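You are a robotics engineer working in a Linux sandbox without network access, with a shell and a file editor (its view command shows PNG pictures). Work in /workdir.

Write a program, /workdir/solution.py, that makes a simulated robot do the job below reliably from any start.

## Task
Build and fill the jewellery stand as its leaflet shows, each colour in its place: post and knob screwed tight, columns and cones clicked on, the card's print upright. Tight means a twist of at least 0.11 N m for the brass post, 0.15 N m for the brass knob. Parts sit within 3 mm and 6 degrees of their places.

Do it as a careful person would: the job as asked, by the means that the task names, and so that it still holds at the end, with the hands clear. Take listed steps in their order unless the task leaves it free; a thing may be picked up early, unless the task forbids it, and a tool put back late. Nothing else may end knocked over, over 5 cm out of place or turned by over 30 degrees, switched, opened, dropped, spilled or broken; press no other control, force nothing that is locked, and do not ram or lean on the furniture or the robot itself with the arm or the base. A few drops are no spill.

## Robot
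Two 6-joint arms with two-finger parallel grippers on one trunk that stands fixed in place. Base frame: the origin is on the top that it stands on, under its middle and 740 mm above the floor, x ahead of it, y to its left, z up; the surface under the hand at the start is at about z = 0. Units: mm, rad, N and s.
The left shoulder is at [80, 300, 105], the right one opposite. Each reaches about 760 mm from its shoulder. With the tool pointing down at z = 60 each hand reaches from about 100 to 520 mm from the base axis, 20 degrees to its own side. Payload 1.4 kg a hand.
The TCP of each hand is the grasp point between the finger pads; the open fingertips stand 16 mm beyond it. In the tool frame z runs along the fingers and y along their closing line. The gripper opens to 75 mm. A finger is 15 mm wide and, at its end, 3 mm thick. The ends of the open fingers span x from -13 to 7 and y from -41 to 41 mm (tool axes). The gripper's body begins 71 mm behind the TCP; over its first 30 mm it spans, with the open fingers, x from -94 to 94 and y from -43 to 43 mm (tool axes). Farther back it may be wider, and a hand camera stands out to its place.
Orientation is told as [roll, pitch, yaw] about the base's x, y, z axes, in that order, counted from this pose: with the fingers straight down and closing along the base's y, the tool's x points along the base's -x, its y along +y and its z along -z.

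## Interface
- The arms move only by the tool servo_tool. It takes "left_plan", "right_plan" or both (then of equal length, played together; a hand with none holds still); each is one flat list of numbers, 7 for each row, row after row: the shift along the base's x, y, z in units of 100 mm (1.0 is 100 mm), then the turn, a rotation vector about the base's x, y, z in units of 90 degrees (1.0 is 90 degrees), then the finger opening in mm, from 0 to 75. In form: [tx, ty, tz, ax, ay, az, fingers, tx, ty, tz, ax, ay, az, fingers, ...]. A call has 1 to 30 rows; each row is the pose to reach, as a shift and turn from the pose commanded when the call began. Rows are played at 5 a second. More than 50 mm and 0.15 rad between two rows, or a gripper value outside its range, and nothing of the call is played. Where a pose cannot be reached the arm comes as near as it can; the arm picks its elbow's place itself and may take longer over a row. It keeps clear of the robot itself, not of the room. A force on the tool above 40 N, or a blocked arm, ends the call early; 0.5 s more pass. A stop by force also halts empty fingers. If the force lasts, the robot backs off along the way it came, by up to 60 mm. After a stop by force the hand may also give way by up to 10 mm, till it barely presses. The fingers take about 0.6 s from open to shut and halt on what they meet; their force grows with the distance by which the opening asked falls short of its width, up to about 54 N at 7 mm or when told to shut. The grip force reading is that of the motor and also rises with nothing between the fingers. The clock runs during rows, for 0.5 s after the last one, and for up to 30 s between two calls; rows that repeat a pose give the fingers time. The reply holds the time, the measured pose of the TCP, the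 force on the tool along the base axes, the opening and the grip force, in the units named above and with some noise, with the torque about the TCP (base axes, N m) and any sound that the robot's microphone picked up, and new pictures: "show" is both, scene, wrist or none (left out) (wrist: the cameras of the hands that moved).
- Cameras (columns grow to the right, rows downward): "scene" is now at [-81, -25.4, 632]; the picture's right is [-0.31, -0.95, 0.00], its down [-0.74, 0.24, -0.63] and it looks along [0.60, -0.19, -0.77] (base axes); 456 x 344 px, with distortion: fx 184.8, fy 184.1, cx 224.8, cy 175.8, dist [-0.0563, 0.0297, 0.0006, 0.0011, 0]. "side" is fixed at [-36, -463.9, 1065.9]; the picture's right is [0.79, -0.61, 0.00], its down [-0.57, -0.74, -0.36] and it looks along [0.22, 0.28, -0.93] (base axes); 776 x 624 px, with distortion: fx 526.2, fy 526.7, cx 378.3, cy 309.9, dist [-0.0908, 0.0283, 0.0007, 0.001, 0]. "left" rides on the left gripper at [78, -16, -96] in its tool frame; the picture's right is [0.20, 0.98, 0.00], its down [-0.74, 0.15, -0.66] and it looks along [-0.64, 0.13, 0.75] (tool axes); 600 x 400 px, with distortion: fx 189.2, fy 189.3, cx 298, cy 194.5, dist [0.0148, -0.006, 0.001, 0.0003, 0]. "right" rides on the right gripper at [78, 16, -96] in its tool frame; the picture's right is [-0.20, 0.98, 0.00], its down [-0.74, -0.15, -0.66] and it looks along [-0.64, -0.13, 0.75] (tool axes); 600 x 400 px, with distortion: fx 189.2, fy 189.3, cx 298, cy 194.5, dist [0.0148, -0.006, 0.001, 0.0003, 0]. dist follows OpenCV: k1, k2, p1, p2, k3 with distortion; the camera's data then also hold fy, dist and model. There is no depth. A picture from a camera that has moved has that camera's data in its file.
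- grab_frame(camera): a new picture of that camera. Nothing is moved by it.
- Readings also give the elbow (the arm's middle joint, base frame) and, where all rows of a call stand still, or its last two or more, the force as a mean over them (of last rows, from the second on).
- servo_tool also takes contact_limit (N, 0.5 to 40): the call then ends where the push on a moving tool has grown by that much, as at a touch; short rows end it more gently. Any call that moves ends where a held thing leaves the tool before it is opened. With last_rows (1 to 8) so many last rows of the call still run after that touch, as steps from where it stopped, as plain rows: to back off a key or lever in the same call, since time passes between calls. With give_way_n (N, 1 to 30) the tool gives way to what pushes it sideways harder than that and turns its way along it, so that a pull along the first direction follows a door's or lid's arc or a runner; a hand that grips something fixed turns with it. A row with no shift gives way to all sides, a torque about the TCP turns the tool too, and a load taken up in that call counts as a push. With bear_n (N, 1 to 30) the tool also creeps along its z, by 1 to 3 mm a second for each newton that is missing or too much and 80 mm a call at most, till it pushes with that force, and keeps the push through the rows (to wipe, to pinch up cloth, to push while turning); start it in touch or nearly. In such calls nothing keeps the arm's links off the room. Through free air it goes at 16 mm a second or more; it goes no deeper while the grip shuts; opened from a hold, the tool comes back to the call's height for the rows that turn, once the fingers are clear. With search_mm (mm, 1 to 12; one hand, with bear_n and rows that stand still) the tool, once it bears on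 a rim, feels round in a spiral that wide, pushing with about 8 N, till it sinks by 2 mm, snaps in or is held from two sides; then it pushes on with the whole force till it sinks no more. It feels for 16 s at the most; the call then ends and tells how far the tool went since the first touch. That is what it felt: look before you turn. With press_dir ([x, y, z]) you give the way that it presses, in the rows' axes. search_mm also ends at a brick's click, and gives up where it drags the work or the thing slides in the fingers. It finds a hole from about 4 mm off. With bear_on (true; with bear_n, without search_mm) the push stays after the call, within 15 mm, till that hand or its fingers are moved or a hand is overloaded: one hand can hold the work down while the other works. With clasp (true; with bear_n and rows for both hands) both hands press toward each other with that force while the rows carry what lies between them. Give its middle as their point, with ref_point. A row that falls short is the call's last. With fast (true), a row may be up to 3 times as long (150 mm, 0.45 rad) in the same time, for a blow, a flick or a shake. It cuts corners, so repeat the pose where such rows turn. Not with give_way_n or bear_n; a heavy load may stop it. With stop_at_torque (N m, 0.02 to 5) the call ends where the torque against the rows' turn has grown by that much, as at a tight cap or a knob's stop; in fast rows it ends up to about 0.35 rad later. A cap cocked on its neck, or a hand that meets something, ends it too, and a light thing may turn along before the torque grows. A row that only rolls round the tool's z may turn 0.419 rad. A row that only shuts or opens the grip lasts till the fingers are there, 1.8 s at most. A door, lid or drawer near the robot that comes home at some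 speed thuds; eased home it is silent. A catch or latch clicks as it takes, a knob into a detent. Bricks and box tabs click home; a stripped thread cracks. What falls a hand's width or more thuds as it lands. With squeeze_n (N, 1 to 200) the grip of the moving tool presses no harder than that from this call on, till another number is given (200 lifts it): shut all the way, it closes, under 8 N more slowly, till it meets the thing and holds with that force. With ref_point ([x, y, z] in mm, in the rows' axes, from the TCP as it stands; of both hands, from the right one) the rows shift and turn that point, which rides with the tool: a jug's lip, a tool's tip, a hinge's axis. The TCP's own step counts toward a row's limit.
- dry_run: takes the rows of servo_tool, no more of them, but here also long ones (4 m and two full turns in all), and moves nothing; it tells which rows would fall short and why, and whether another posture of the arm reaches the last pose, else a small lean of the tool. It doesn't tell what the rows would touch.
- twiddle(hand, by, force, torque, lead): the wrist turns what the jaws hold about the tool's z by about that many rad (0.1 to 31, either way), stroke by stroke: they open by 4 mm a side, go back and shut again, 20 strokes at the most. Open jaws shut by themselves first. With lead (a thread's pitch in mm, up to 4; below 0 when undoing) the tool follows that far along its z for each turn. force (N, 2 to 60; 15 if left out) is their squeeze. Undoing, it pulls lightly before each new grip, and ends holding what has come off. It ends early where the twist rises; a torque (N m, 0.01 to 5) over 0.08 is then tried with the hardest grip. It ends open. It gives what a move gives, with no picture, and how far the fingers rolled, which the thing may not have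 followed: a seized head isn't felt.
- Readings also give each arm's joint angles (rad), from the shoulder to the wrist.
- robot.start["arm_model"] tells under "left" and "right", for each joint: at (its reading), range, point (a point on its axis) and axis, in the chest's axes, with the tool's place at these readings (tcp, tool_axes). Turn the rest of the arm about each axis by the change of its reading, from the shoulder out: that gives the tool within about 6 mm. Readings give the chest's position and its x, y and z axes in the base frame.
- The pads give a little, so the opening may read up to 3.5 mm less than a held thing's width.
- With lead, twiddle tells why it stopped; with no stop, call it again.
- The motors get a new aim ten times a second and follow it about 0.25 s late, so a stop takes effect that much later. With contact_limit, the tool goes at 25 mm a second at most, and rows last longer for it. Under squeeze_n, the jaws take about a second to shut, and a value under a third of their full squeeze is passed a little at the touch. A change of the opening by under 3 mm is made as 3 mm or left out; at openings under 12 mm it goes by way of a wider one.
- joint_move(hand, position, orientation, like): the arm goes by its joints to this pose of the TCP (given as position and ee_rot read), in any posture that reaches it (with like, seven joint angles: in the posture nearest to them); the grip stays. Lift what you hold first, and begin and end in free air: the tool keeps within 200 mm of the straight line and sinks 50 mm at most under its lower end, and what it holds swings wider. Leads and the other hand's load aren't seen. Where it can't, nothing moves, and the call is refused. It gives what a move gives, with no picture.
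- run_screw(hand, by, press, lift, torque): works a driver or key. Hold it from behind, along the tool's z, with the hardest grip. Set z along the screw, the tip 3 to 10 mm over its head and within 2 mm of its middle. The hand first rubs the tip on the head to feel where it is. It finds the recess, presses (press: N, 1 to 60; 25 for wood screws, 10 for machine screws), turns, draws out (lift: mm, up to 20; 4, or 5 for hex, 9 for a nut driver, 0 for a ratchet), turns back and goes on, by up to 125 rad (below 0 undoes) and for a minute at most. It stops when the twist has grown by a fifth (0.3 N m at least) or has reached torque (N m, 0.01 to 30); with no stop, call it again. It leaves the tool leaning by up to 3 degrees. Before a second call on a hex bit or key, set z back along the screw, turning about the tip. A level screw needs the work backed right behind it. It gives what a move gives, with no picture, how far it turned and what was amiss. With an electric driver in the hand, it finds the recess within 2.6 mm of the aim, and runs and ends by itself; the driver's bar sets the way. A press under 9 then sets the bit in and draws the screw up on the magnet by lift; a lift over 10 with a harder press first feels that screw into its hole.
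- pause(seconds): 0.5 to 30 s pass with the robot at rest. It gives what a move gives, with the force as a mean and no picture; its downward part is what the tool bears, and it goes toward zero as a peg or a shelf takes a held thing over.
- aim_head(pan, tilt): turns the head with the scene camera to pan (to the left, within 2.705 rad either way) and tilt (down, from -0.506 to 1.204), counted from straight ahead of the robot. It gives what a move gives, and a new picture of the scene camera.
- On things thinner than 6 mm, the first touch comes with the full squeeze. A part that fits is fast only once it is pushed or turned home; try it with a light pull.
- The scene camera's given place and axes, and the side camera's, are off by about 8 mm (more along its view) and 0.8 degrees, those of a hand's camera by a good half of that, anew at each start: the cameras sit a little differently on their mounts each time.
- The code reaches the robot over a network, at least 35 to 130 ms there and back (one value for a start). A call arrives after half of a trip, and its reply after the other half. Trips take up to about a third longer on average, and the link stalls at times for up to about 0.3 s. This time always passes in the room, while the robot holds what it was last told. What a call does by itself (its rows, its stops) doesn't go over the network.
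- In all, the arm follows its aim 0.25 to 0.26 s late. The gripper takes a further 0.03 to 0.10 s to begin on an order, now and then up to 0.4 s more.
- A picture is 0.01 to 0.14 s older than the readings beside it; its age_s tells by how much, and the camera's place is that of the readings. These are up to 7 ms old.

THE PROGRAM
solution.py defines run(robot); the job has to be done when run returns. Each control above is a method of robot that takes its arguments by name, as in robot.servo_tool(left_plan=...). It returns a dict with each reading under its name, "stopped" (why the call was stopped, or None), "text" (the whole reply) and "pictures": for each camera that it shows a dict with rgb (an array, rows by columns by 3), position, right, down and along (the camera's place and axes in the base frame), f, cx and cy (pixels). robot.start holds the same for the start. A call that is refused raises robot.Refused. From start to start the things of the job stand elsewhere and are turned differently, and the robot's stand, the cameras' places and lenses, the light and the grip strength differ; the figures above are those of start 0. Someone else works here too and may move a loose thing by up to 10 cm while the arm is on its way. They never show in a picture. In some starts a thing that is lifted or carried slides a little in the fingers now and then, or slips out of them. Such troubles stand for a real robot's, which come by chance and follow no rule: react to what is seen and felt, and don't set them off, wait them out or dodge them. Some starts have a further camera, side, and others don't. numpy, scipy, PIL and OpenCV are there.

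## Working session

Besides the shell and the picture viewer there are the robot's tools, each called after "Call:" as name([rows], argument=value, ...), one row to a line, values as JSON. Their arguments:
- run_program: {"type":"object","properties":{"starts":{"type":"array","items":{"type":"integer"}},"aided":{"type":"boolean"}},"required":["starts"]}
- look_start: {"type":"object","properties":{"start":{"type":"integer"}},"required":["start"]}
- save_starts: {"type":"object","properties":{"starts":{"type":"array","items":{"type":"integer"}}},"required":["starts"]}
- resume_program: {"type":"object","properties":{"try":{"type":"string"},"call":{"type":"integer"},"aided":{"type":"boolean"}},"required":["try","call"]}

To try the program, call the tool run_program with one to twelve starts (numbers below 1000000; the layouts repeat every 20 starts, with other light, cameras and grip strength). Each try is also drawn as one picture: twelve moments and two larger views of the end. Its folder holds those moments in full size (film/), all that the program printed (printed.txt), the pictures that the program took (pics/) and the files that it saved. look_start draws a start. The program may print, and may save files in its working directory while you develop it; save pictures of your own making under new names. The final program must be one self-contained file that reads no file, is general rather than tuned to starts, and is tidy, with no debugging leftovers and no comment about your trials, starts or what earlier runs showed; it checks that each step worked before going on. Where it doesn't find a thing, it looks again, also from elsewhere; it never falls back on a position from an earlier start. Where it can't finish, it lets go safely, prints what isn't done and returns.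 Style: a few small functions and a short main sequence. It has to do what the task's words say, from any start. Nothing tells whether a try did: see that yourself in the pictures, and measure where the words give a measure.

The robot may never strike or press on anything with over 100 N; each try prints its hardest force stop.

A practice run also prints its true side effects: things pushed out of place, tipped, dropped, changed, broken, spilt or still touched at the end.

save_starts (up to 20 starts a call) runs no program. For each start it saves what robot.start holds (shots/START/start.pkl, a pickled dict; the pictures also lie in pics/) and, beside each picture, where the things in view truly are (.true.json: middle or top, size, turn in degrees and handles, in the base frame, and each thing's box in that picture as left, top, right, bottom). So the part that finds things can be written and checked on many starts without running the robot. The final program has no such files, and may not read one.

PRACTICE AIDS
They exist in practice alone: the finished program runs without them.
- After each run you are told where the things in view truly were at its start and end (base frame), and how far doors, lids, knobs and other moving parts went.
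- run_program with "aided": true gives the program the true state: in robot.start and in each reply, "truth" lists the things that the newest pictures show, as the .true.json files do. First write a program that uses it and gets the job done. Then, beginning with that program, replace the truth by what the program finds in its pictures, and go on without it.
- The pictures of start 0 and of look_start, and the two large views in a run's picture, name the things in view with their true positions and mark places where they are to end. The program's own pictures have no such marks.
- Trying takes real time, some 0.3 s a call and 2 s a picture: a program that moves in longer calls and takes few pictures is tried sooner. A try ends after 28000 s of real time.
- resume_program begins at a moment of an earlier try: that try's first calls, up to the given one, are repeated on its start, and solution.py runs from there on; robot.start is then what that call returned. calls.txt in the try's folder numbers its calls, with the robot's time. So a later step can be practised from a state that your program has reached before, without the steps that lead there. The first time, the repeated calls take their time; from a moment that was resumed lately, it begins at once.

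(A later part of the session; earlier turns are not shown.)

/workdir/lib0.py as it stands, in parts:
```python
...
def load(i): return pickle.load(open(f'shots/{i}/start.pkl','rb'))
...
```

View /workdir/v/leaf_med.png

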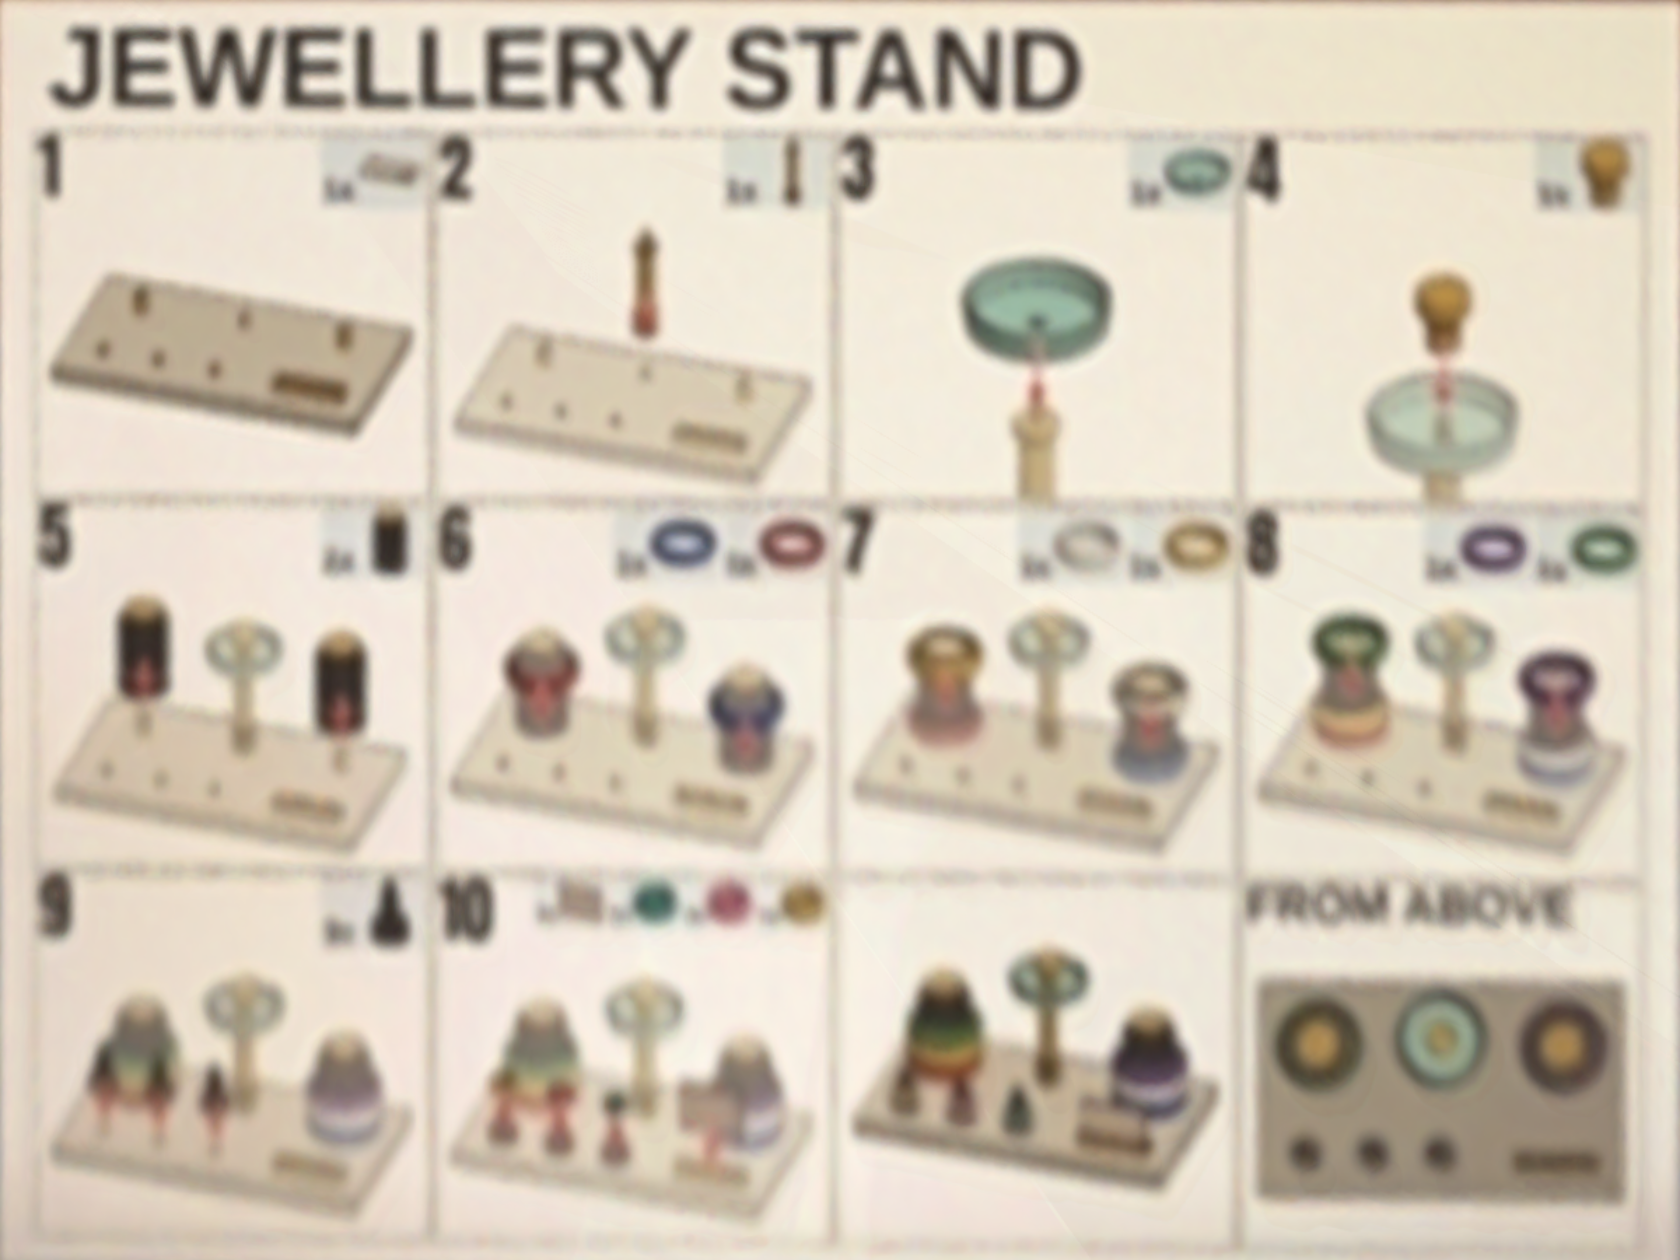

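View /workdir/v/leaf_all.png

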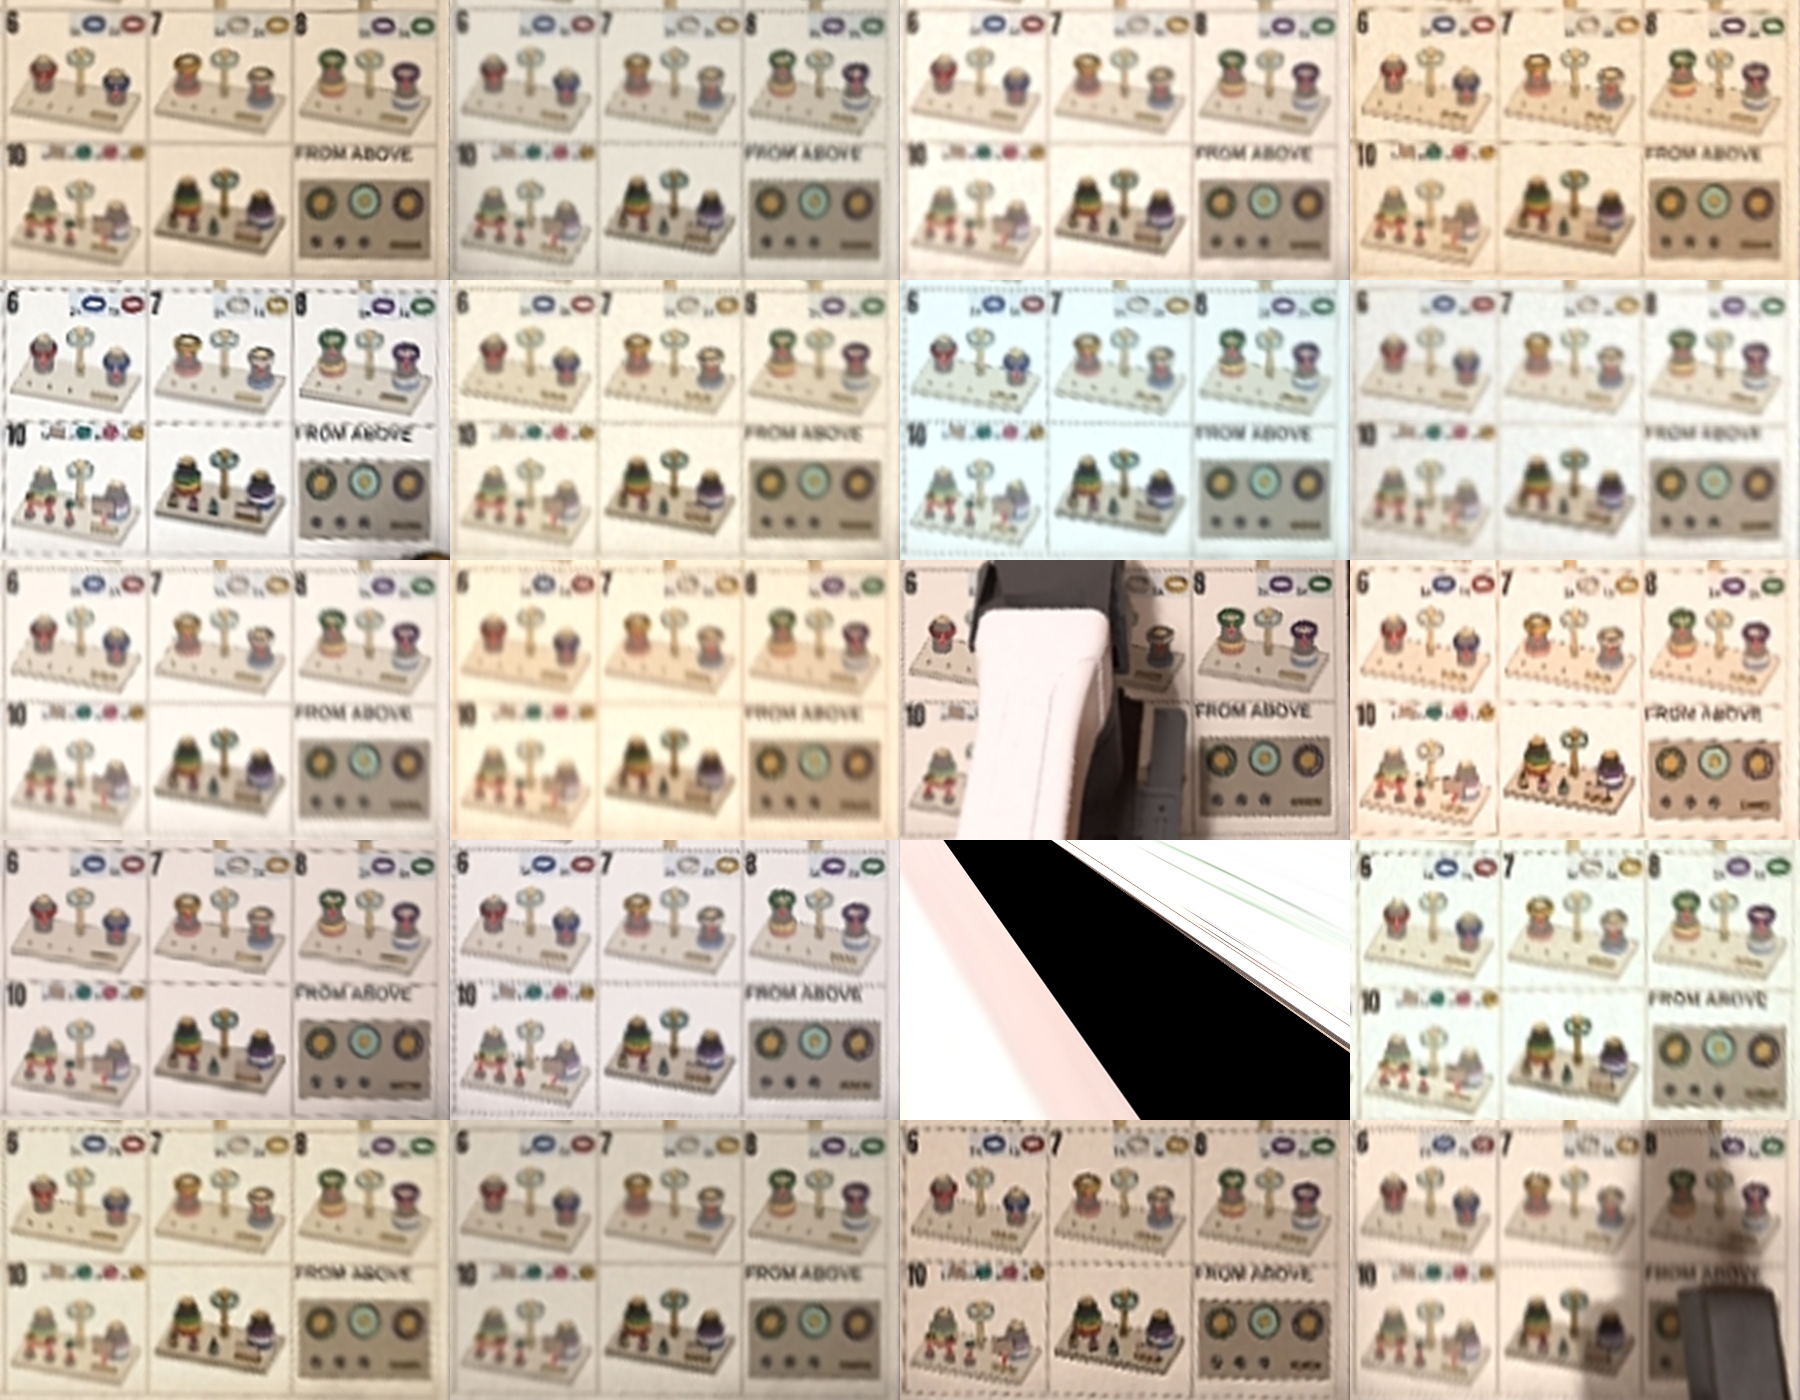

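```bash
cd /workdir
cat > dev.py <<'E'
import numpy as np, pickle, time, os
from scipy.spatial.transform import Rotation as Rot
R0=np.diag([-1.,1,-1])
def ori(rpy): return Rot.from_euler('xyz',rpy).as_matrix()@R0
class Dev:
    def __init__(s,robot):
        s.r=robot; s.last=robot.start; s.log=[]
    def keep(s,tag,rep):
        s.last=rep if 'left_position' in rep else s.last
        s.log.append((tag,rep)); return rep
    def pose(s,h): return np.array(s.last[h+'_position']),ori(s.last[h+'_ee_rot'])
    def rel(s,h,d,rv=(0,0,0),g=75,hold=0,step=40,**k):
        d=np.array(d,float); rv=np.array(rv,float)
        n=int(max(1,np.ceil(np.linalg.norm(d)/step),np.ceil(np.linalg.norm(rv)/0.13)))
        rows=[list(d*i/n/100)+list(rv*i/n/(np.pi/2))+[g] for i in range(1,n+1)]
        rows+=[rows[-1]]*hold
        return s.keep(('rel',h,d,rv,g),s.r.servo_tool(**{h+'_plan':[float(x) for r in rows for x in r]},**k))
    def go(s,h,p,rpy=(0,0,0),g=75,**k):
        p0,Ra=s.pose(h)
        return s.rel(h,np.array(p)-p0,Rot.from_matrix(ori(rpy)@Ra.T).as_rotvec(),g,**k)
    def pic(s,c): return s.keep(('pic',c),s.r.grab_frame(camera=c))
    def save(s,n='log.pkl'): pickle.dump(s.log,open(n,'wb'))
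E
cat > body.py <<'E'
def run(robot):
    d=Dev(robot); print(os.getcwd(), os.listdir('.'), os.cpu_count(), os.path.exists('/workdir/dev.py'))
    print(robot.start.get('truth'))
    t=time.time()
    def P(tag,r): print(tag,round(time.time()-t,1),r['time'],r['right_position'],r['right_ee_rot'],r['right_force'],r['stopped'])
    r=d.rel('right',(0,0,100)); P('up',r); print(r['text'])
    r=d.go('right',(280,-230,200),show='wrist'); P('base',r); print(r['text']); print(r.get('truth'))
    r=d.go('right',(280,-230,100),show='both'); P('base',r)
    r=d.pic('side'); print(r['text'], r.keys())
    r=d.go('right',(250,-150,70),show='wrist'); P('base',r)
    r=d.go('right',(330,-230,70),show='wrist'); P('base',r)
    r=d.go('right',(250,-310,70),show='wrist'); P('base',r)
    r=d.go('right',(250,-310,70),g=0,hold=4,show='wrist'); P('base',r)
    r=d.go('right',(250,-310,70),g=25,hold=4,show='wrist'); P('base',r)
    r=d.go('right',(250,-310,200)); P('base',r)
    r=d.go('right',(340,-630,200),(0,0,-0.8),show='wrist'); P('holder',r)
    r=d.go('right',(290,-580,120),(0,0,-0.8),show='wrist'); P('holder',r)
    r=d.go('right',(340,-500,60),(0,0,-0.8),show='wrist'); P('dish',r)
    r=d.go('right',(240,-470,70),(0,0,-0.8),show='wrist'); P('knob',r)
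    r=d.go('right',(240,-470,200),(0,0,-0.8)); P('knob',r)
    r=d.go('right',(300,-100,200),(0,0,0)); P('knob',r)
    r=d.go('right',(300,0,150),(0,0,0),show='wrist'); P('knob',r)
    r=d.pic('side');r=d.pic('left');r=d.pic('scene')
    d.save()
E
cat dev.py body.py > solution.py
```

```text
(no output)
```

Call:
run_program(starts=[3], aided=true)

```text
start 3: the program ran to its end; ended at 25 s after 20 calls; force stops 0; side effects: none; picture: runs/003_start3/film.png
truly, at the start (base frame, mm): marble base middle [329.0, -227.0, 19.0], turned -88.0 degrees; red bangle middle [444.0, 10.0, 8.0], turned 178.0 degrees; yellow bangle middle [166.0, -68.0, 8.0], turned 145.0 degrees; green bangle middle [356.0, 108.0, 8.0], turned -172.0 degrees; blue bangle middle [130.0, 104.0, 8.0], turned 153.0 degrees; white bangle middle [561.0, 68.0, 8.0], turned -172.0 degrees; purple bangle middle [325.0, 5.0, 8.0], turned 150.0 degrees; gold ring middle [315.0, 181.0, 5.0], turned -161.0 degrees; pink ring middle [353.0, 226.0, 5.0], turned -177.0 degrees; teal ring middle [232.0, 75.0, 5.0], turned 175.0 degrees; trinket dish middle [363.0, -514.0, 8.0], turned -180.0 degrees; price card middle [342.0, -629.0, 31.0], turned -107.0 degrees; bangle column middle [456.0, -467.0, 41.0], turned -92.0 degrees; bangle column middle [534.0, -518.0, 41.0], turned -55.0 degrees; ring cone middle [202.0, -375.0, 22.0], turned -76.0 degrees; ring cone middle [321.0, -412.0, 22.0], turned -93.0 degrees
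truly, at the end (base frame, mm): marble base middle [329.0, -227.0, 19.0], turned -88.0 degrees; red bangle middle [444.0, 10.0, 8.0], turned 178.0 degrees; yellow bangle middle [166.0, -68.0, 8.0], turned 145.0 degrees; green bangle middle [356.0, 108.0, 8.0], turned -172.0 degrees; blue bangle middle [130.0, 104.0, 8.0], turned 153.0 degrees; white bangle middle [561.0, 68.0, 8.0], turned -172.0 degrees; purple bangle middle [325.0, 5.0, 8.0], turned 150.0 degrees; gold ring middle [315.0, 181.0, 5.0], turned -161.0 degrees; pink ring middle [353.0, 226.0, 5.0], turned -177.0 degrees; teal ring middle [232.0, 75.0, 5.0], turned 175.0 degrees; trinket dish middle [363.0, -514.0, 8.0], turned -180.0 degrees; price card middle [342.0, -629.0, 31.0], turned -107.0 degrees; bangle column middle [456.0, -467.0, 41.0], turned -92.0 degrees; bangle column middle [534.0, -518.0, 41.0], turned -55.0 degrees; ring cone middle [202.0, -375.0, 22.0], turned -76.0 degrees; ring cone middle [321.0, -412.0, 22.0], turned -93.0 degrees
tilt': 0, 'foot_top_z': [0.0, 16.0]}, {'name': 'gold ring', 'centre': [315.0, 181.0, 5.0], 'size': [24.0, 23.0, 10.0], 'yaw': -161.0, 'tilt': 0, 'foot_top_z': [0.0, 10.0]}, {'name': 'pink ring', 'centre': [353.0, 226.0, 5.0], 'size': [24.0, 23.0, 10.0], 'yaw': -177.0, 'tilt': 0, 'foot_top_z': [0.0, 10.0]}, {'name': 'teal ring', 'centre': [232.0, 75.0, 5.0], 'size': [24.0, 23.0, 10.0], 'yaw': 175.0, 'tilt': 0, 'foot_top_z': [0.0, 10.0]}, {'name': 'trinket dish', 'centre': [363.0, -514.0, 8.0], 'size': [72.0, 72.0, 16.0], 'yaw': -180.0, 'tilt': 0, 'foot_top_z': [0.0, 17.0]}, {'name': 'price card', 'centre': [342.0, -629.0, 31.0], 'size': [60.0, 3.0, 45.0], 'yaw': -107.0, 'tilt': 0, 'foot_top_z': [8.0, 53.0]}, {'name': 'bangle column', 'centre': [456.0,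 -467.0, 41.0], 'size': [50.0, 50.0, 82.0], 'yaw': -92.0, 'tilt': 0, 'foot_top_z': [0.0, 82.0]}, {'name': 'bangle column', 'centre': [534.0, -518.0, 41.0], 'size': [50.0, 50.0, 82.0], 'yaw': -55.0, 'tilt': 0, 'foot_top_z': [0.0, 82.0]}, {'name': 'ring cone', 'centre': [202.0, -375.0, 22.0], 'size': [28.0, 27.0, 44.0], 'yaw': -76.0, 'tilt': 0, 'foot_top_z': [0.0, 44.0]}, {'name': 'ring cone', 'centre': [321.0, -412.0, 22.0], 'size': [28.0, 27.0, 44.0], 'yaw': -93.0, 'tilt': 0, 'foot_top_z': [0.0, 44.0]}]
base 6.2 4.7 [272.1, -228.7, 102.6] [0.005, 0.014, 0.015] [-0.2, 0.5, 1.0] None
taken dict_keys(['stopped', 'text', 'taken', 'truth', 'pictures'])
base 9.3 6.3 [253.8, -146.9, 72.3] [0.014, -0.009, -0.023] [1.2, -0.8, 1.7] None
base 11.0 7.6 [328.1, -228.3, 63.6] [-0.002, -0.006, -0.04] [-3.4, -0.6, -1.7] None
base 12.9 8.8 [256.2, -310.4, 71.8] [-0.009, -0.005, -0.002] [1.4, 0.3, 1.5] None
base 14.8 10.4 [249.1, -311.8, 68.7] [-0.007, 0.009, 0.028] [4.2, 1.7, 0.5] None
base 16.6 12.1 [248.7, -312.0, 68.9] [-0.005, 0.007, 0.021] [2.7, 0.3, -0.1] None
base 17.7 13.5 [249.2, -310.7, 174.8] [0.0, -0.016, 0.002] [-1.8, 1.6, -2.2] None
holder 19.4 14.7 [264.2, -379.7, 179.3] [0.002, -0.007, -0.197] [-4.0, 2.3, -2.6] None
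holder 21.5 16.6 [289.9, -580.2, 121.4] [0.002, -0.007, -0.777] [-3.4, 4.1, -3.3] None
dish 23.3 17.8 [337.2, -500.6, 54.3] [-0.004, 0.047, -0.791] [5.1, -4.1, 0.0] None
knob 25.0 19.1 [245.6, -468.9, 76.7] [0.005, -0.024, -0.838] [2.0, -0.4, 2.1] None
knob 25.9 20.5 [243.6, -472.7, 180.1] [0.003, -0.04, -0.799] [-1.5, 1.8, -1.8] None
knob 26.6 21.5 [252.7, -419.1, 184.9] [0.007, -0.033, -0.663] [1.3, -1.4, 1.7] None
knob 29.2 24.5 [291.3, -26.4, 150.1] [0.012, 0.002, -0.047] [-3.7, -4.0, -2.7] None
```

```bash
cd /workdir; ls runs/003_start3 runs/003_start3/pics; cut -c1-260 runs/003_start3/printed.txt | head -70; cut -c1-200 runs/003_start3/calls.txt
```

```text
runs/003_start3:
calls.txt
film
film.png
log.pkl
pics
printed.txt
solution.py

runs/003_start3/pics:
000_left.json
000_left.png
000_right.json
000_right.png
000_scene.json
000_scene.png
000_side.json
000_side.png
002_right.json
002_right.png
003_right.json
003_right.png
003_scene.json
003_scene.png
004_side.json
004_side.png
005_right.json
005_right.png
006_right.json
006_right.png
007_right.json
007_right.png
008_right.json
008_right.png
010_right.json
010_right.png
012_right.json
012_right.png
013_right.json
013_right.png
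015_right.json
015_right.png
016_right.json
016_right.png
019_right.json
019_right.png
021_side.json
021_side.png
022_left.json
022_left.png
023_scene.json
023_scene.png
/workdir/runs/003_start3 ['.link', 'solution.py', 'printed.txt', 'pics'] 2 True
[{'name': 'marble base', 'centre': [329.0, -227.0, 19.0], 'size': [300.0, 170.0, 38.0], 'yaw': -88.0, 'tilt': 0, 'foot_top_z': [0.0, 38.0]}, {'name': 'red bangle', 'centre': [444.0, 10.0, 8.0], 'size': [70.0, 70.0, 16.0], 'yaw': 178.0, 'tilt': 0, 'foot_top_z':
up 0.7 1.0 [186.6, -630.4, 160.1] [-0.026, -0.004, -0.019] [-0.9, 3.2, -1.8] None
time: 1.0
left_position: [397.5, 294.2, 114.4]
left_ee_rot: [-0.01, 0.012, 0.002]
left_force: [0.1, -0.9, 0.0]
left_moment: [-0.04, -0.02, 0.03]
left_grip_width: 75.1
left_grip_force: 0.1
left_joint angles: [0.01, 0.438, 0.0, 1.333, 1.382, 1.56, 0.012]
left_elbow: [192.1, 299.0, 344.1]
right_position: [186.6, -630.4, 160.1]
right_ee_rot: [-0.026, -0.004, -0.019]
right_force: [-0.9, 3.2, -1.8]
right_moment: [-0.05, -0.02, 0.0]
right_grip_width: 75.1
right_grip_force: 0.0
right_joint angles: [-1.091, 0.387, 0.0, 1.22, 1.51, 1.581, -1.072]
right_elbow: [115.0, -406.1, 349.1]
right hand out of reach, approached as far as the arm can: row 2 (row 2: joint 4 at its end (1 is at the shoulder); short by 24.0 mm and 0.0 rad)
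right joints allow a turn about the tool's z of: [0.175, -0.873]
chest position: [0.1, -0.1, 105.1]
chest axes: [[1.0, 0.0, 0.0], [0.0, 1.0, 0.0], [0.0, 0.0, 1.0]]
head pan, tilt: [-0.213, 1.03]
base 3.1 2.9 [236.1, -440.9, 178.1] [-0.007, 0.0, 0.011] [2.4, -1.9, 1.9] None
time: 2.9
left_position: [397.5, 294.3, 114.4]
left_ee_rot: [-0.01, 0.012, 0.002]
left_force: [0.7, 0.7, 0.0]
left_moment: [0.0, 0.01, 0.01]
left_grip_width: 75.1
left_grip_force: 0.1
left_joint angles: [0.01, 0.438, 0.0, 1.333, 1.382, 1.56, 0.012]
left_elbow: [192.1, 299.0, 344.1]
right_position: [236.1, -440.9, 178.1]
right_ee_rot: [-0.007, 0.0, 0.011]
right_force: [2.4, -1.9, 1.9]
right_moment: [-0.04, -0.05, 0.04]
right_grip_width: 75.1
right_grip_force: 0.1
right_joint angles: [-0.564, -0.028, 0.0, 1.642, 1.524, 1.576, -0.576]
right_elbow: [70.9, -307.0, 368.9]
right hand out of reach, approached as far as the arm can: row 6 (row 6: joint 4 at its end (1 is at the shoulder); short by 28.0 mm and 0.0 rad)
right joints allow a turn about the tool's z of: [1.92, -0.698]
chest position: [0.1, -0.1, 105.1]
chest axes: [[1.0, 0.0, 0.0], [0.0, 1.0, 0.0], [0.0, 0.0, 1.0]]
head pan, tilt: [-0.213, 1.03]
[{'name': 'marble base', 'centre': [329.0, -227.0, 19.0], 'size': [300.0, 170.0, 38.0], 'yaw': -88.0, 'tilt': 0, 'foot_top_z': [0.0, 38.0]}, {'name': 'red bangle', 'centre': [444.0, 10.0, 8.0], 'size': [70.0, 70.0, 16.0], 'yaw': 178.0, 'tilt': 0, 'foot_top_z':
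base 6.2 4.7 [272.1, -228.7, 102.6] [0.005, 0.014, 0.015] [-0.2, 0.5, 1.0] None
taken dict_keys(['stopped', 'text', 'taken', 'truth', 'pictures'])
base 9.3 6.3 [253.8, -146.9, 72.3] [0.014, -0.009, -0.023] [1.2, -0.8, 1.7] None
base 11.0 7.6 [328.1, -228.3, 63.6] [-0.002, -0.006, -0.04] [-3.4, -0.6, -1.7] None
base 12.9 8.8 [256.2, -310.4, 71.8] [-0.009, -0.005, -0.002] [1.4, 0.3, 1.5] None
base 14.8 10.4 [249.1, -311.8, 68.7] [-0.007, 0.009, 0.028] [4.2, 1.7, 0.5] None
base 16.6 12.1 [248.7, -312.0, 68.9] [-0.005, 0.007, 0.021] [2.7, 0.3, -0.1] None
base 17.7 13.5 [249.2, -310.7, 174.8] [0.0, -0.016, 0.002] [-1.8, 1.6, -2.2] None
holder 19.4 14.7 [264.2, -379.7, 179.3] [0.002, -0.007, -0.197] [-4.0, 2.3, -2.6] None
holder 21.5 16.6 [289.9, -580.2, 121.4] [0.002, -0.007, -0.777] [-3.4, 4.1, -3.3] None
dish 23.3 17.8 [337.2, -500.6, 54.3] [-0.004, 0.047, -0.791] [5.1, -4.1, 0.0] None
knob 25.0 19.1 [245.6, -468.9, 76.7] [0.005, -0.024, -0.838] [2.0, -0.4, 2.1] None
knob 25.9 20.5 [243.6, -472.7, 180.1] [0.003, -0.04, -0.799] [-1.5, 1.8, -1.8] None
knob 26.6 21.5 [252.7, -419.1, 184.9] [0.007, -0.033, -0.663] [1.3, -1.4, 1.7] None
knob 29.2 24.5 [291.3, -26.4, 150.1] [0.012, 0.002, -0.047] [-3.7, -4.0, -2.7] None
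1 1.0 s servo_tool
2 2.9 s servo_tool
3 4.7 s servo_tool
4 4.9 s grab_frame
5 6.3 s servo_tool
6 7.6 s servo_tool
7 8.8 s servo_tool
8 10.4 s servo_tool
9 12.1 s servo_tool
10 13.5 s servo_tool
11 14.7 s servo_tool
12 16.6 s servo_tool
13 17.8 s servo_tool
14 19.1 s servo_tool
15 20.5 s servo_tool
16 21.5 s servo_tool
17 24.5 s servo_tool
18 24.6 s grab_frame
19 24.7 s grab_frame
20 24.8 s grab_frame
```

View /workdir/runs/003_start3/film.png

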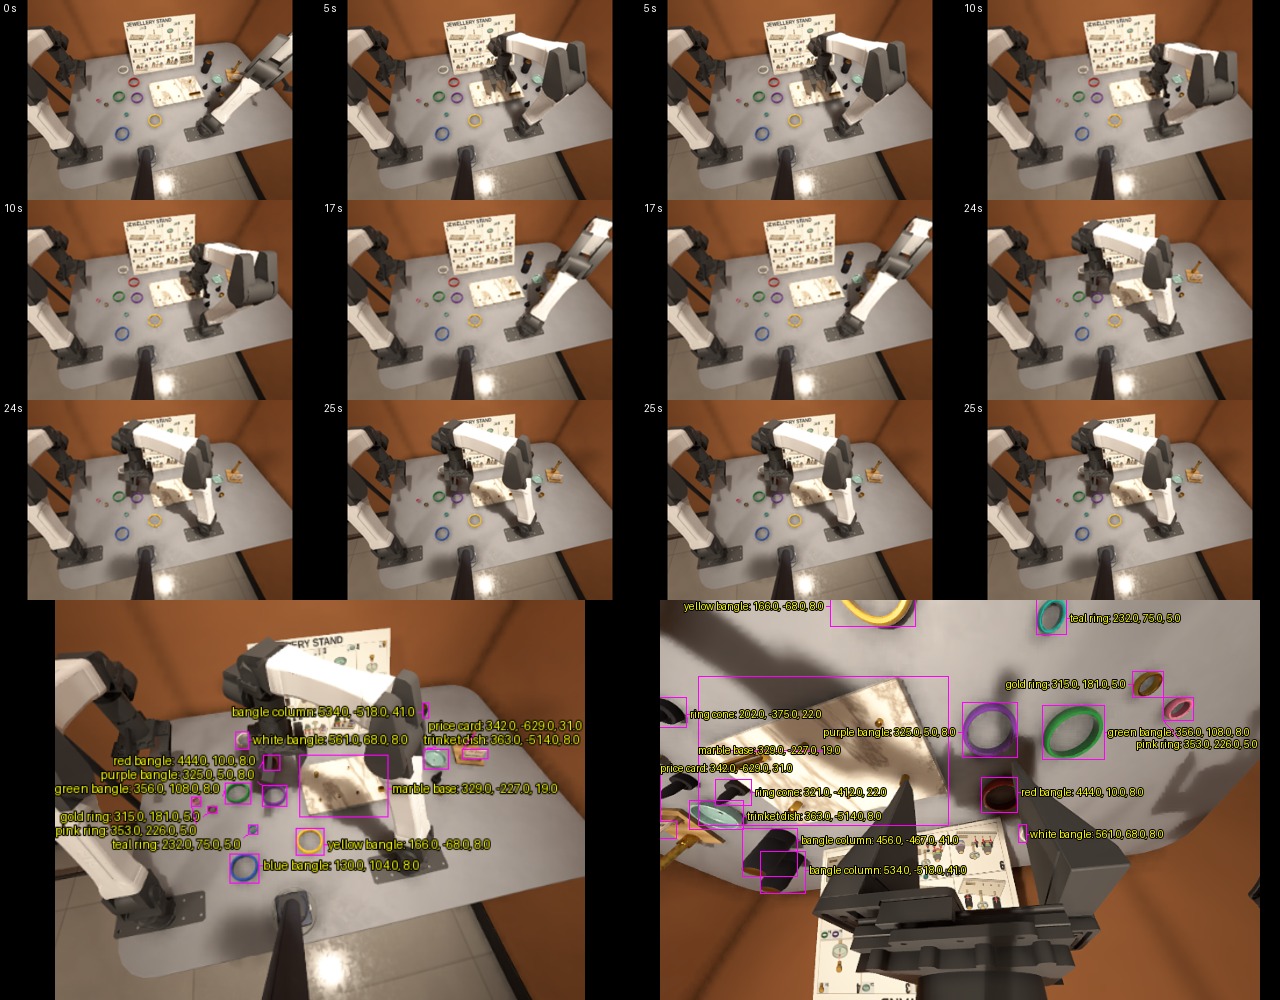

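```bash
cd /workdir; cat > mont.py <<'E'
import sys,cv2,numpy as np
def mont(ims,out,cols=3,scale=1.0,labels=None):
    ims=[cv2.resize(i,None,fx=scale,fy=scale,interpolation=cv2.INTER_CUBIC if scale>1 else cv2.INTER_AREA) for i in ims]
    h=max(i.shape[0] for i in ims);w=max(i.shape[1] for i in ims)
    rows=(len(ims)+cols-1)//cols
    g=np.zeros((rows*h,cols*w,3),np.uint8)
    for k,i in enumerate(ims):
        i=i.copy()
        if labels: cv2.putText(i,str(labels[k]),(3,14),0,0.5,(0,255,255),1)
        g[k//cols*h:k//cols*h+i.shape[0],k%cols*w:k%cols*w+i.shape[1]]=i
    cv2.imwrite(out,g)
if __name__=='__main__':
    d,cols,scale=sys.argv[1],int(sys.argv[2]),float(sys.argv[3])
    import glob
    fs=[glob.glob(f'runs/{d}*/pics/{n}*.png')[0] for n in sys.argv[4:]]
    mont([cv2.imread(f) for f in fs],'v/m.png',cols,scale,sys.argv[4:])
E
python3 mont.py 003 3 1.1 003_r 005_r 006_r 007_r 008_r 010_r 013_r 015_r 016_r
```

```text
(no output)
```

View /workdir/v/m.png

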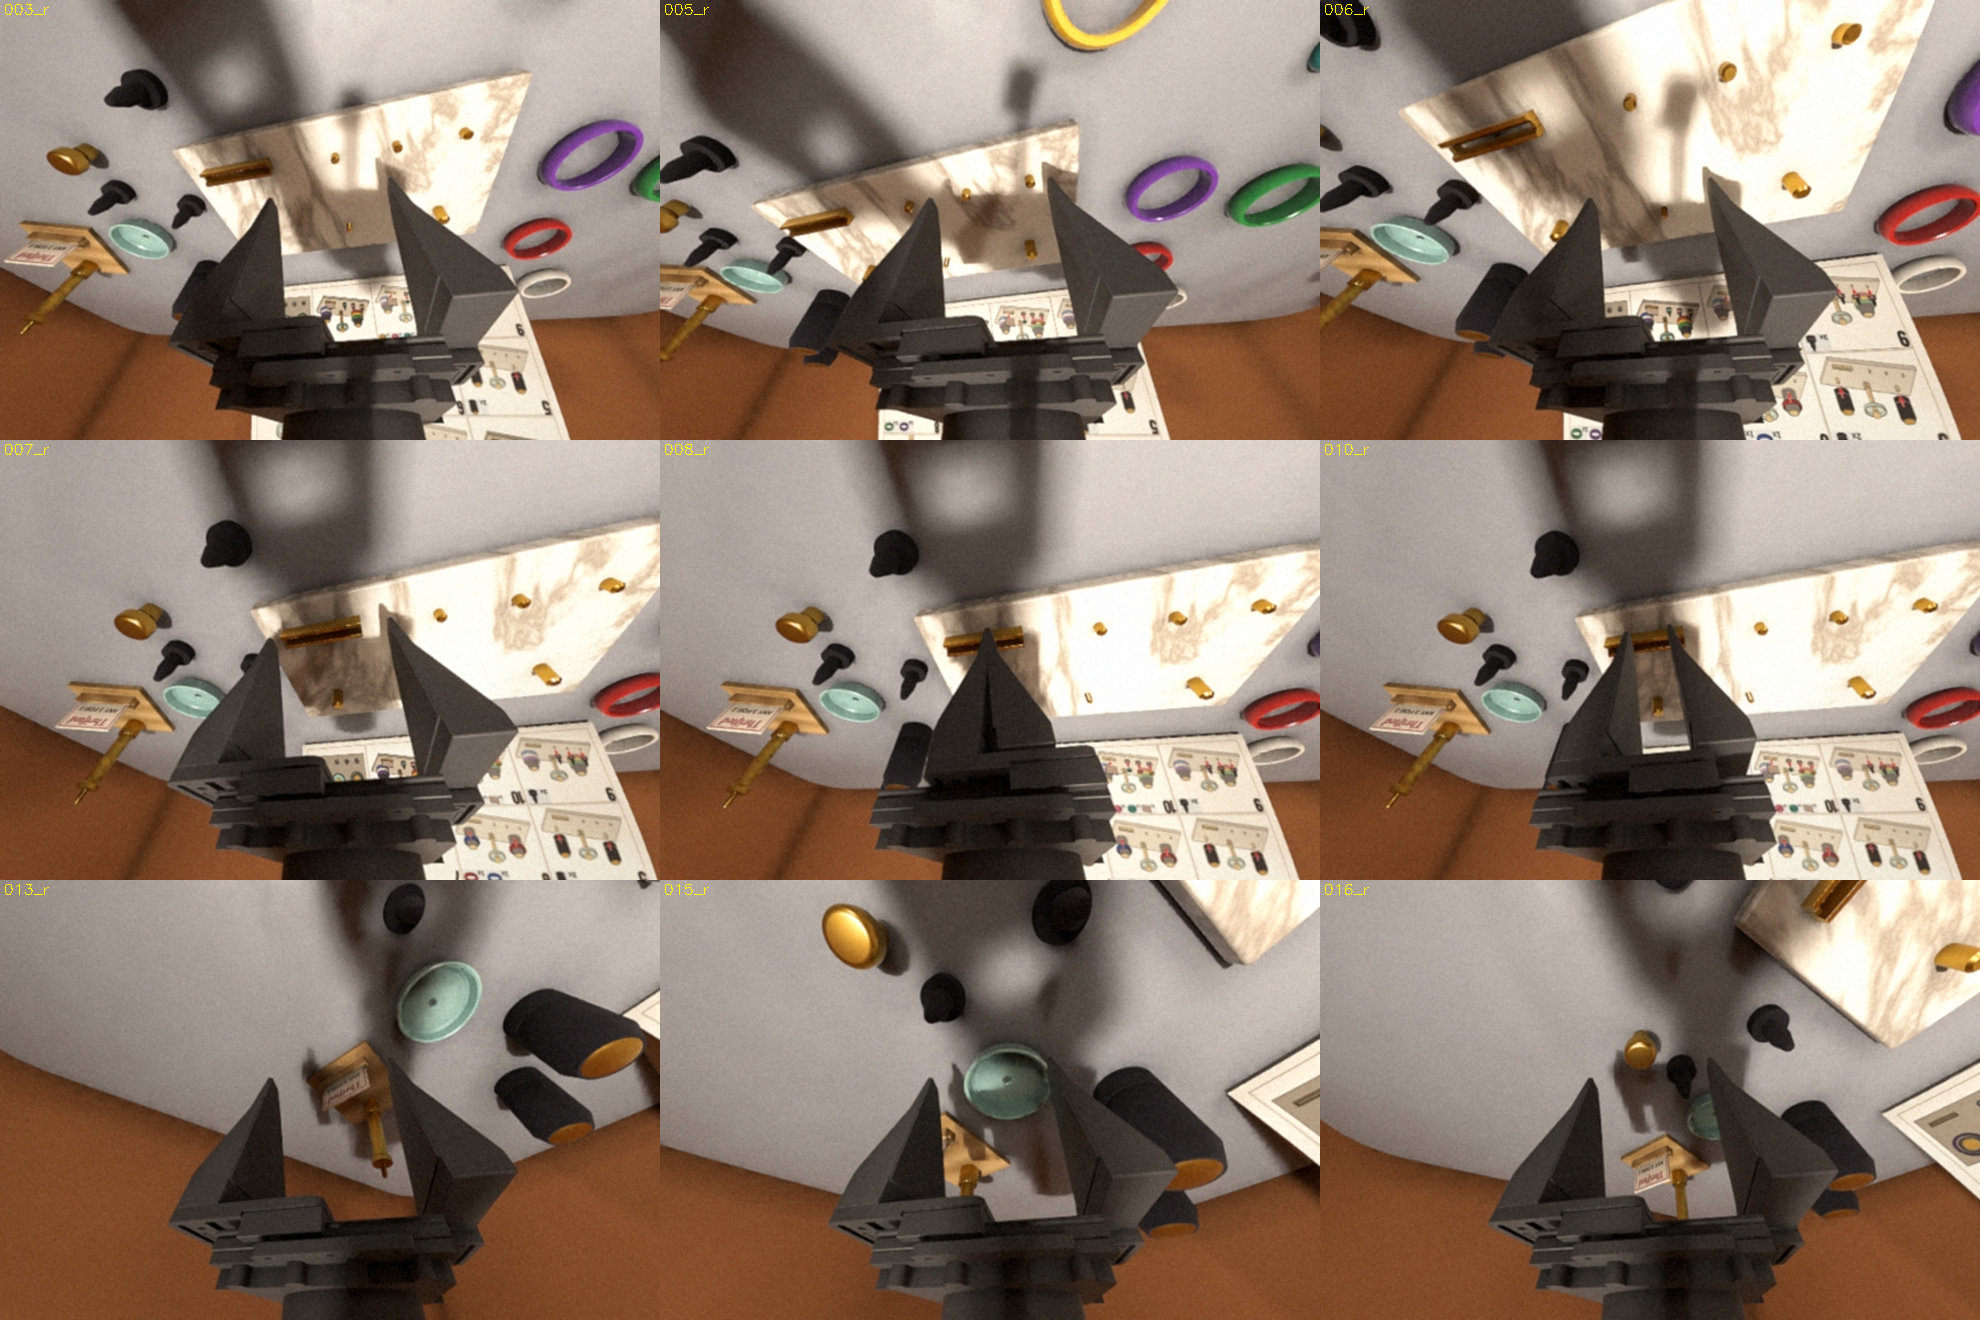

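```bash
cd /workdir; cat > kin.py <<'E'
import numpy as np, pickle
from scipy.spatial.transform import Rotation as Rot
R0=np.diag([-1.,1,-1])
def ori(rpy): return Rot.from_euler('xyz',rpy).as_matrix()@R0
def rv(v): return Rot.from_rotvec(v).as_matrix()
J=[0,1,3,4,5,6]
class Kin:
    def __init__(s,start,h):
        m=start['arm_model'][h]
        s.at=np.array(m['at'])[J]; s.pt=np.array(m['point'])[J]+[0,0,105]; s.ax=np.array(m['axis'])[J]
        s.ax/=np.linalg.norm(s.ax,axis=1)[:,None]
        s.tcp=np.array(m['tcp'])+[0,0,105]; s.R=Rot.from_matrix(np.array(m['tool_axes']).T).as_matrix(); s.rng=np.array(m['range'])[J]
    def fk(s,q,jac=False):
        R=np.eye(3);t=np.zeros(3);A=[];P=[]
        for i in range(6):
            A.append(R@s.ax[i]);P.append(R@s.pt[i]+t)
            Ri=rv(s.ax[i]*(q[i]-s.at[i])); t=t+R@(s.pt[i]-Ri@s.pt[i]); R=R@Ri
        p=R@s.tcp+t
        if jac:
            A=np.array(A);P=np.array(P)
            return p,R@s.R,np.vstack([np.cross(A,p-P).T,A.T]),A,P
        return p,R@s.R
    def ik(s,p,R,q=None):
        q=s.at.copy() if q is None else np.array(q)
        for it in range(60):
            p0,Ra,Jc,_,_=s.fk(q,True)
            e=np.r_[p-p0,200*Rot.from_matrix(R@Ra.T).as_rotvec()];Jc=Jc.copy();Jc[3:]*=200
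            if np.abs(e).max()<1e-3: break
            dq=np.linalg.solve(Jc.T@Jc+np.eye(6)*10,Jc.T@e); q=q+dq/max(1,np.abs(dq).max()/0.3)
        return q,np.abs(e).max()
E
python3 -c "
from kin import *
np.set_printoptions(precision=3,suppress=True,linewidth=200)
st=pickle.load(open('shots/3/start.pkl','rb'));k=Kin(st,'right')
for tag,r in pickle.load(open('runs/003_start3/log.pkl','rb')):
    if 'right_position' in r:
        q=np.array(r['right_joint angles'])[J];p,R=k.fk(q)
        print(q,p-r['right_position'],Rot.from_matrix(R@ori(r['right_ee_rot']).T).as_rotvec())
p,R,Jc,A,P=k.fk(np.zeros(6),True);print(p,R,A,P)
k=Kin(st,'left');p,R,Jc,A,P=k.fk(np.zeros(6),True);print(p,R,A,P)
k=Kin(st,'right')
for yaw in (0,1.57,2.0):
 for tilt in (-0.1,0,0.1,0.3,0.5):
  out=[]
  for r in range(100,660,40):
    zs=[]
    q=np.array([0,.4,1.3,1.4,1.57,0])
    for z in range(0,330,5):
        q,e=k.ik(np.array([60+r,-300,z]),rv([0,-tilt,0])@ori([0,0,yaw]),q)
        if e<.1 and (q>k.rng[:,0]).all() and (q<k.rng[:,1]).all(): zs.append(z)
        if e>.1:break
    out.append(f'{r}:{max(zs) if zs else None}')
  print(yaw,tilt,' '.join(out))
"
```

```text
[-1.091  0.387  1.22   1.51   1.581 -1.072] [-0.146 -0.018  0.15 ] [-0.     0.001  0.   ]
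[-0.564 -0.028  1.642  1.524  1.576 -0.576] [-0.159  0.222 -0.114] [0.001 0.    0.001]
[ 0.269 -0.007  1.925  1.236  1.562  0.253] [-0.11   0.087 -0.164] [0.    0.    0.001]
[0.564 0.047 1.986 1.093 1.564 0.586] [ 0.076 -0.333  0.23 ] [ 0.    -0.     0.001]
[0.223 0.204 1.845 1.089 1.574 0.264] [-0.411  0.239  0.005] [-0.     0.002 -0.001]
[-0.038 -0.103  2.135  1.103  1.58  -0.035] [ 0.061 -0.133 -0.018] [-0.    -0.001 -0.001]
[-0.04  -0.115  2.161  1.105  1.578 -0.068] [-0.617  0.066  0.011] [0.    0.001 0.   ]
[-0.044 -0.117  2.161  1.105  1.578 -0.063] [-0.198 -0.272  0.147] [-0.002  0.001 -0.002]
[-0.045 -0.143  1.758  1.511  1.569 -0.049] [ 0.084  0.318 -0.309] [0.001 0.    0.002]
[-0.346 -0.023  1.63   1.527  1.567 -0.147] [ 0.048 -0.111  0.106] [ 0.    -0.001 -0.002]
[-0.873  0.532  1.162  1.44   1.569 -0.096] [-0.005 -0.046 -0.06 ] [-0.001  0.     0.   ]
[-0.646  0.508  1.477  1.204  1.567  0.143] [ 0.006  0.27  -0.223] [ 0.001 -0.     0.002]
[-0.756  0.082  1.93   1.105  1.567  0.084] [-0.137 -0.019 -0.202] [ 0.    -0.001 -0.002]
[-0.763  0.075  1.522  1.504  1.569  0.037] [-0.08  -0.106 -0.136] [-0.    -0.    -0.001]
[-0.572 -0.012  1.593  1.527  1.567  0.089] [ 0.356  0.218 -0.014] [-0.     0.     0.002]
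[0.775 0.459 1.157 1.517 1.562 0.822] [-0.149 -0.035  0.202] [ 0.    -0.001  0.   ]
[  64.012 -133.739  688.079] [[ 1. -0. -0.]
 [ 0.  0.  1.]
 [-0. -1.  0.]] [[ 0.  0.  1.]
 [-0.  1.  0.]
 [-0.  1. -0.]
 [-0.  1.  0.]
 [ 1.  0. -0.]
 [-0.  1.  0.]] [[  60.    -300.      64.1  ]
 [  79.994 -299.941  105.   ]
 [  79.998 -299.959  369.054]
 [  20.056 -299.977  614.031]
 [ -19.463 -299.992  688.066]
 [  20.016 -264.715  688.107]]
[ 63.89  133.69  688.136] [[ 1. -0. -0.]
 [-0. -0. -1.]
 [ 0.  1. -0.]] [[ 0.  0. -1.]
 [ 0.  1.  0.]
 [ 0.  1.  0.]
 [ 0.  1.  0.]
 [-1.  0. -0.]
 [ 0.  1.  0.]] [[ 60.    300.     64.1  ]
 [ 80.001 299.992 105.   ]
 [ 79.91  299.978 369.034]
 [ 19.86  300.03  614.09 ]
 [-19.623 300.008 688.126]
 [ 19.858 264.734 688.087]]
0 -0.1 100:135 140:150 180:155 220:160 260:150 300:140 340:120 380:90 420:45 460:None 500:None 540:None 580:None 620:None
0 0 100:145 140:165 180:175 220:180 260:175 300:165 340:150 380:125 420:90 460:30 500:None 540:None 580:None 620:None
0 0.1 100:160 140:180 180:190 220:200 260:200 300:190 340:180 380:160 420:130 460:80 500:None 540:None 580:None 620:None
0 0.3 100:185 140:210 180:230 220:240 260:245 300:245 340:235 380:220 420:200 460:165 500:110 540:20 580:None 620:None
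0 0.5 100:220 140:250 180:275 220:290 260:295 300:300 340:295 380:280 420:265 460:235 500:195 540:135 580:50 620:None
1.57 -0.1 100:115 140:135 180:145 220:155 260:155 300:150 340:135 380:115 420:85 460:45 500:None 540:None 580:None 620:None
1.57 0 100:125 140:150 180:165 220:175 260:180 300:175 340:165 380:150 420:125 460:90 500:35 540:None 580:None 620:None
1.57 0.1 100:135 140:165 180:185 220:195 260:200 300:200 340:195 380:185 420:165 460:135 500:90 540:0 580:None 620:None
1.57 0.3 100:150 140:195 180:225 220:240 260:255 300:260 340:255 380:250 420:235 460:210 500:180 540:125 580:35 620:None
1.57 0.5 100:140 140:230 180:270 220:295 260:310 300:315 340:315 380:310 420:300 460:280 500:250 540:210 580:150 620:65
2.0 -0.1 100:100 140:125 180:140 220:150 260:150 300:150 340:140 380:125 420:100 460:65 500:5 540:None 580:None 620:None
2.0 0 100:110 140:140 180:160 220:170 260:175 300:175 340:170 380:160 420:140 460:110 500:65 540:None 580:None 620:None
2.0 0.1 100:120 140:155 180:175 220:195 260:200 300:205 340:200 380:195 420:175 460:150 500:115 540:55 580:None 620:None
2.0 0.3 100:130 140:185 180:220 220:240 260:255 300:260 340:265 380:260 420:245 460:230 500:200 540:155 580:85 620:None
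2.0 0.5 100:90 140:210 180:265 220:295 260:315 300:325 340:325 380:325 420:315 460:300 500:275 540:240 580:185 620:115
```

```bash
cd /workdir; python3 -c "
import cv2,numpy as np
from mont import mont
a=cv2.imread('runs/003_start3/pics/022_left.png');b=cv2.imread('runs/003_start3/pics/021_side.png');c=cv2.imread('runs/003_start3/pics/004_side.png')
d=cv2.imread('runs/003_start3/pics/007_right.png')
mont([cv2.resize(b[0:300,0:450],None,fx=2,fy=2),cv2.resize(d[120:345,30:330],None,fx=3,fy=3,interpolation=cv2.INTER_CUBIC)],'v/m.png',2)
"
```

```text
(no output)
```

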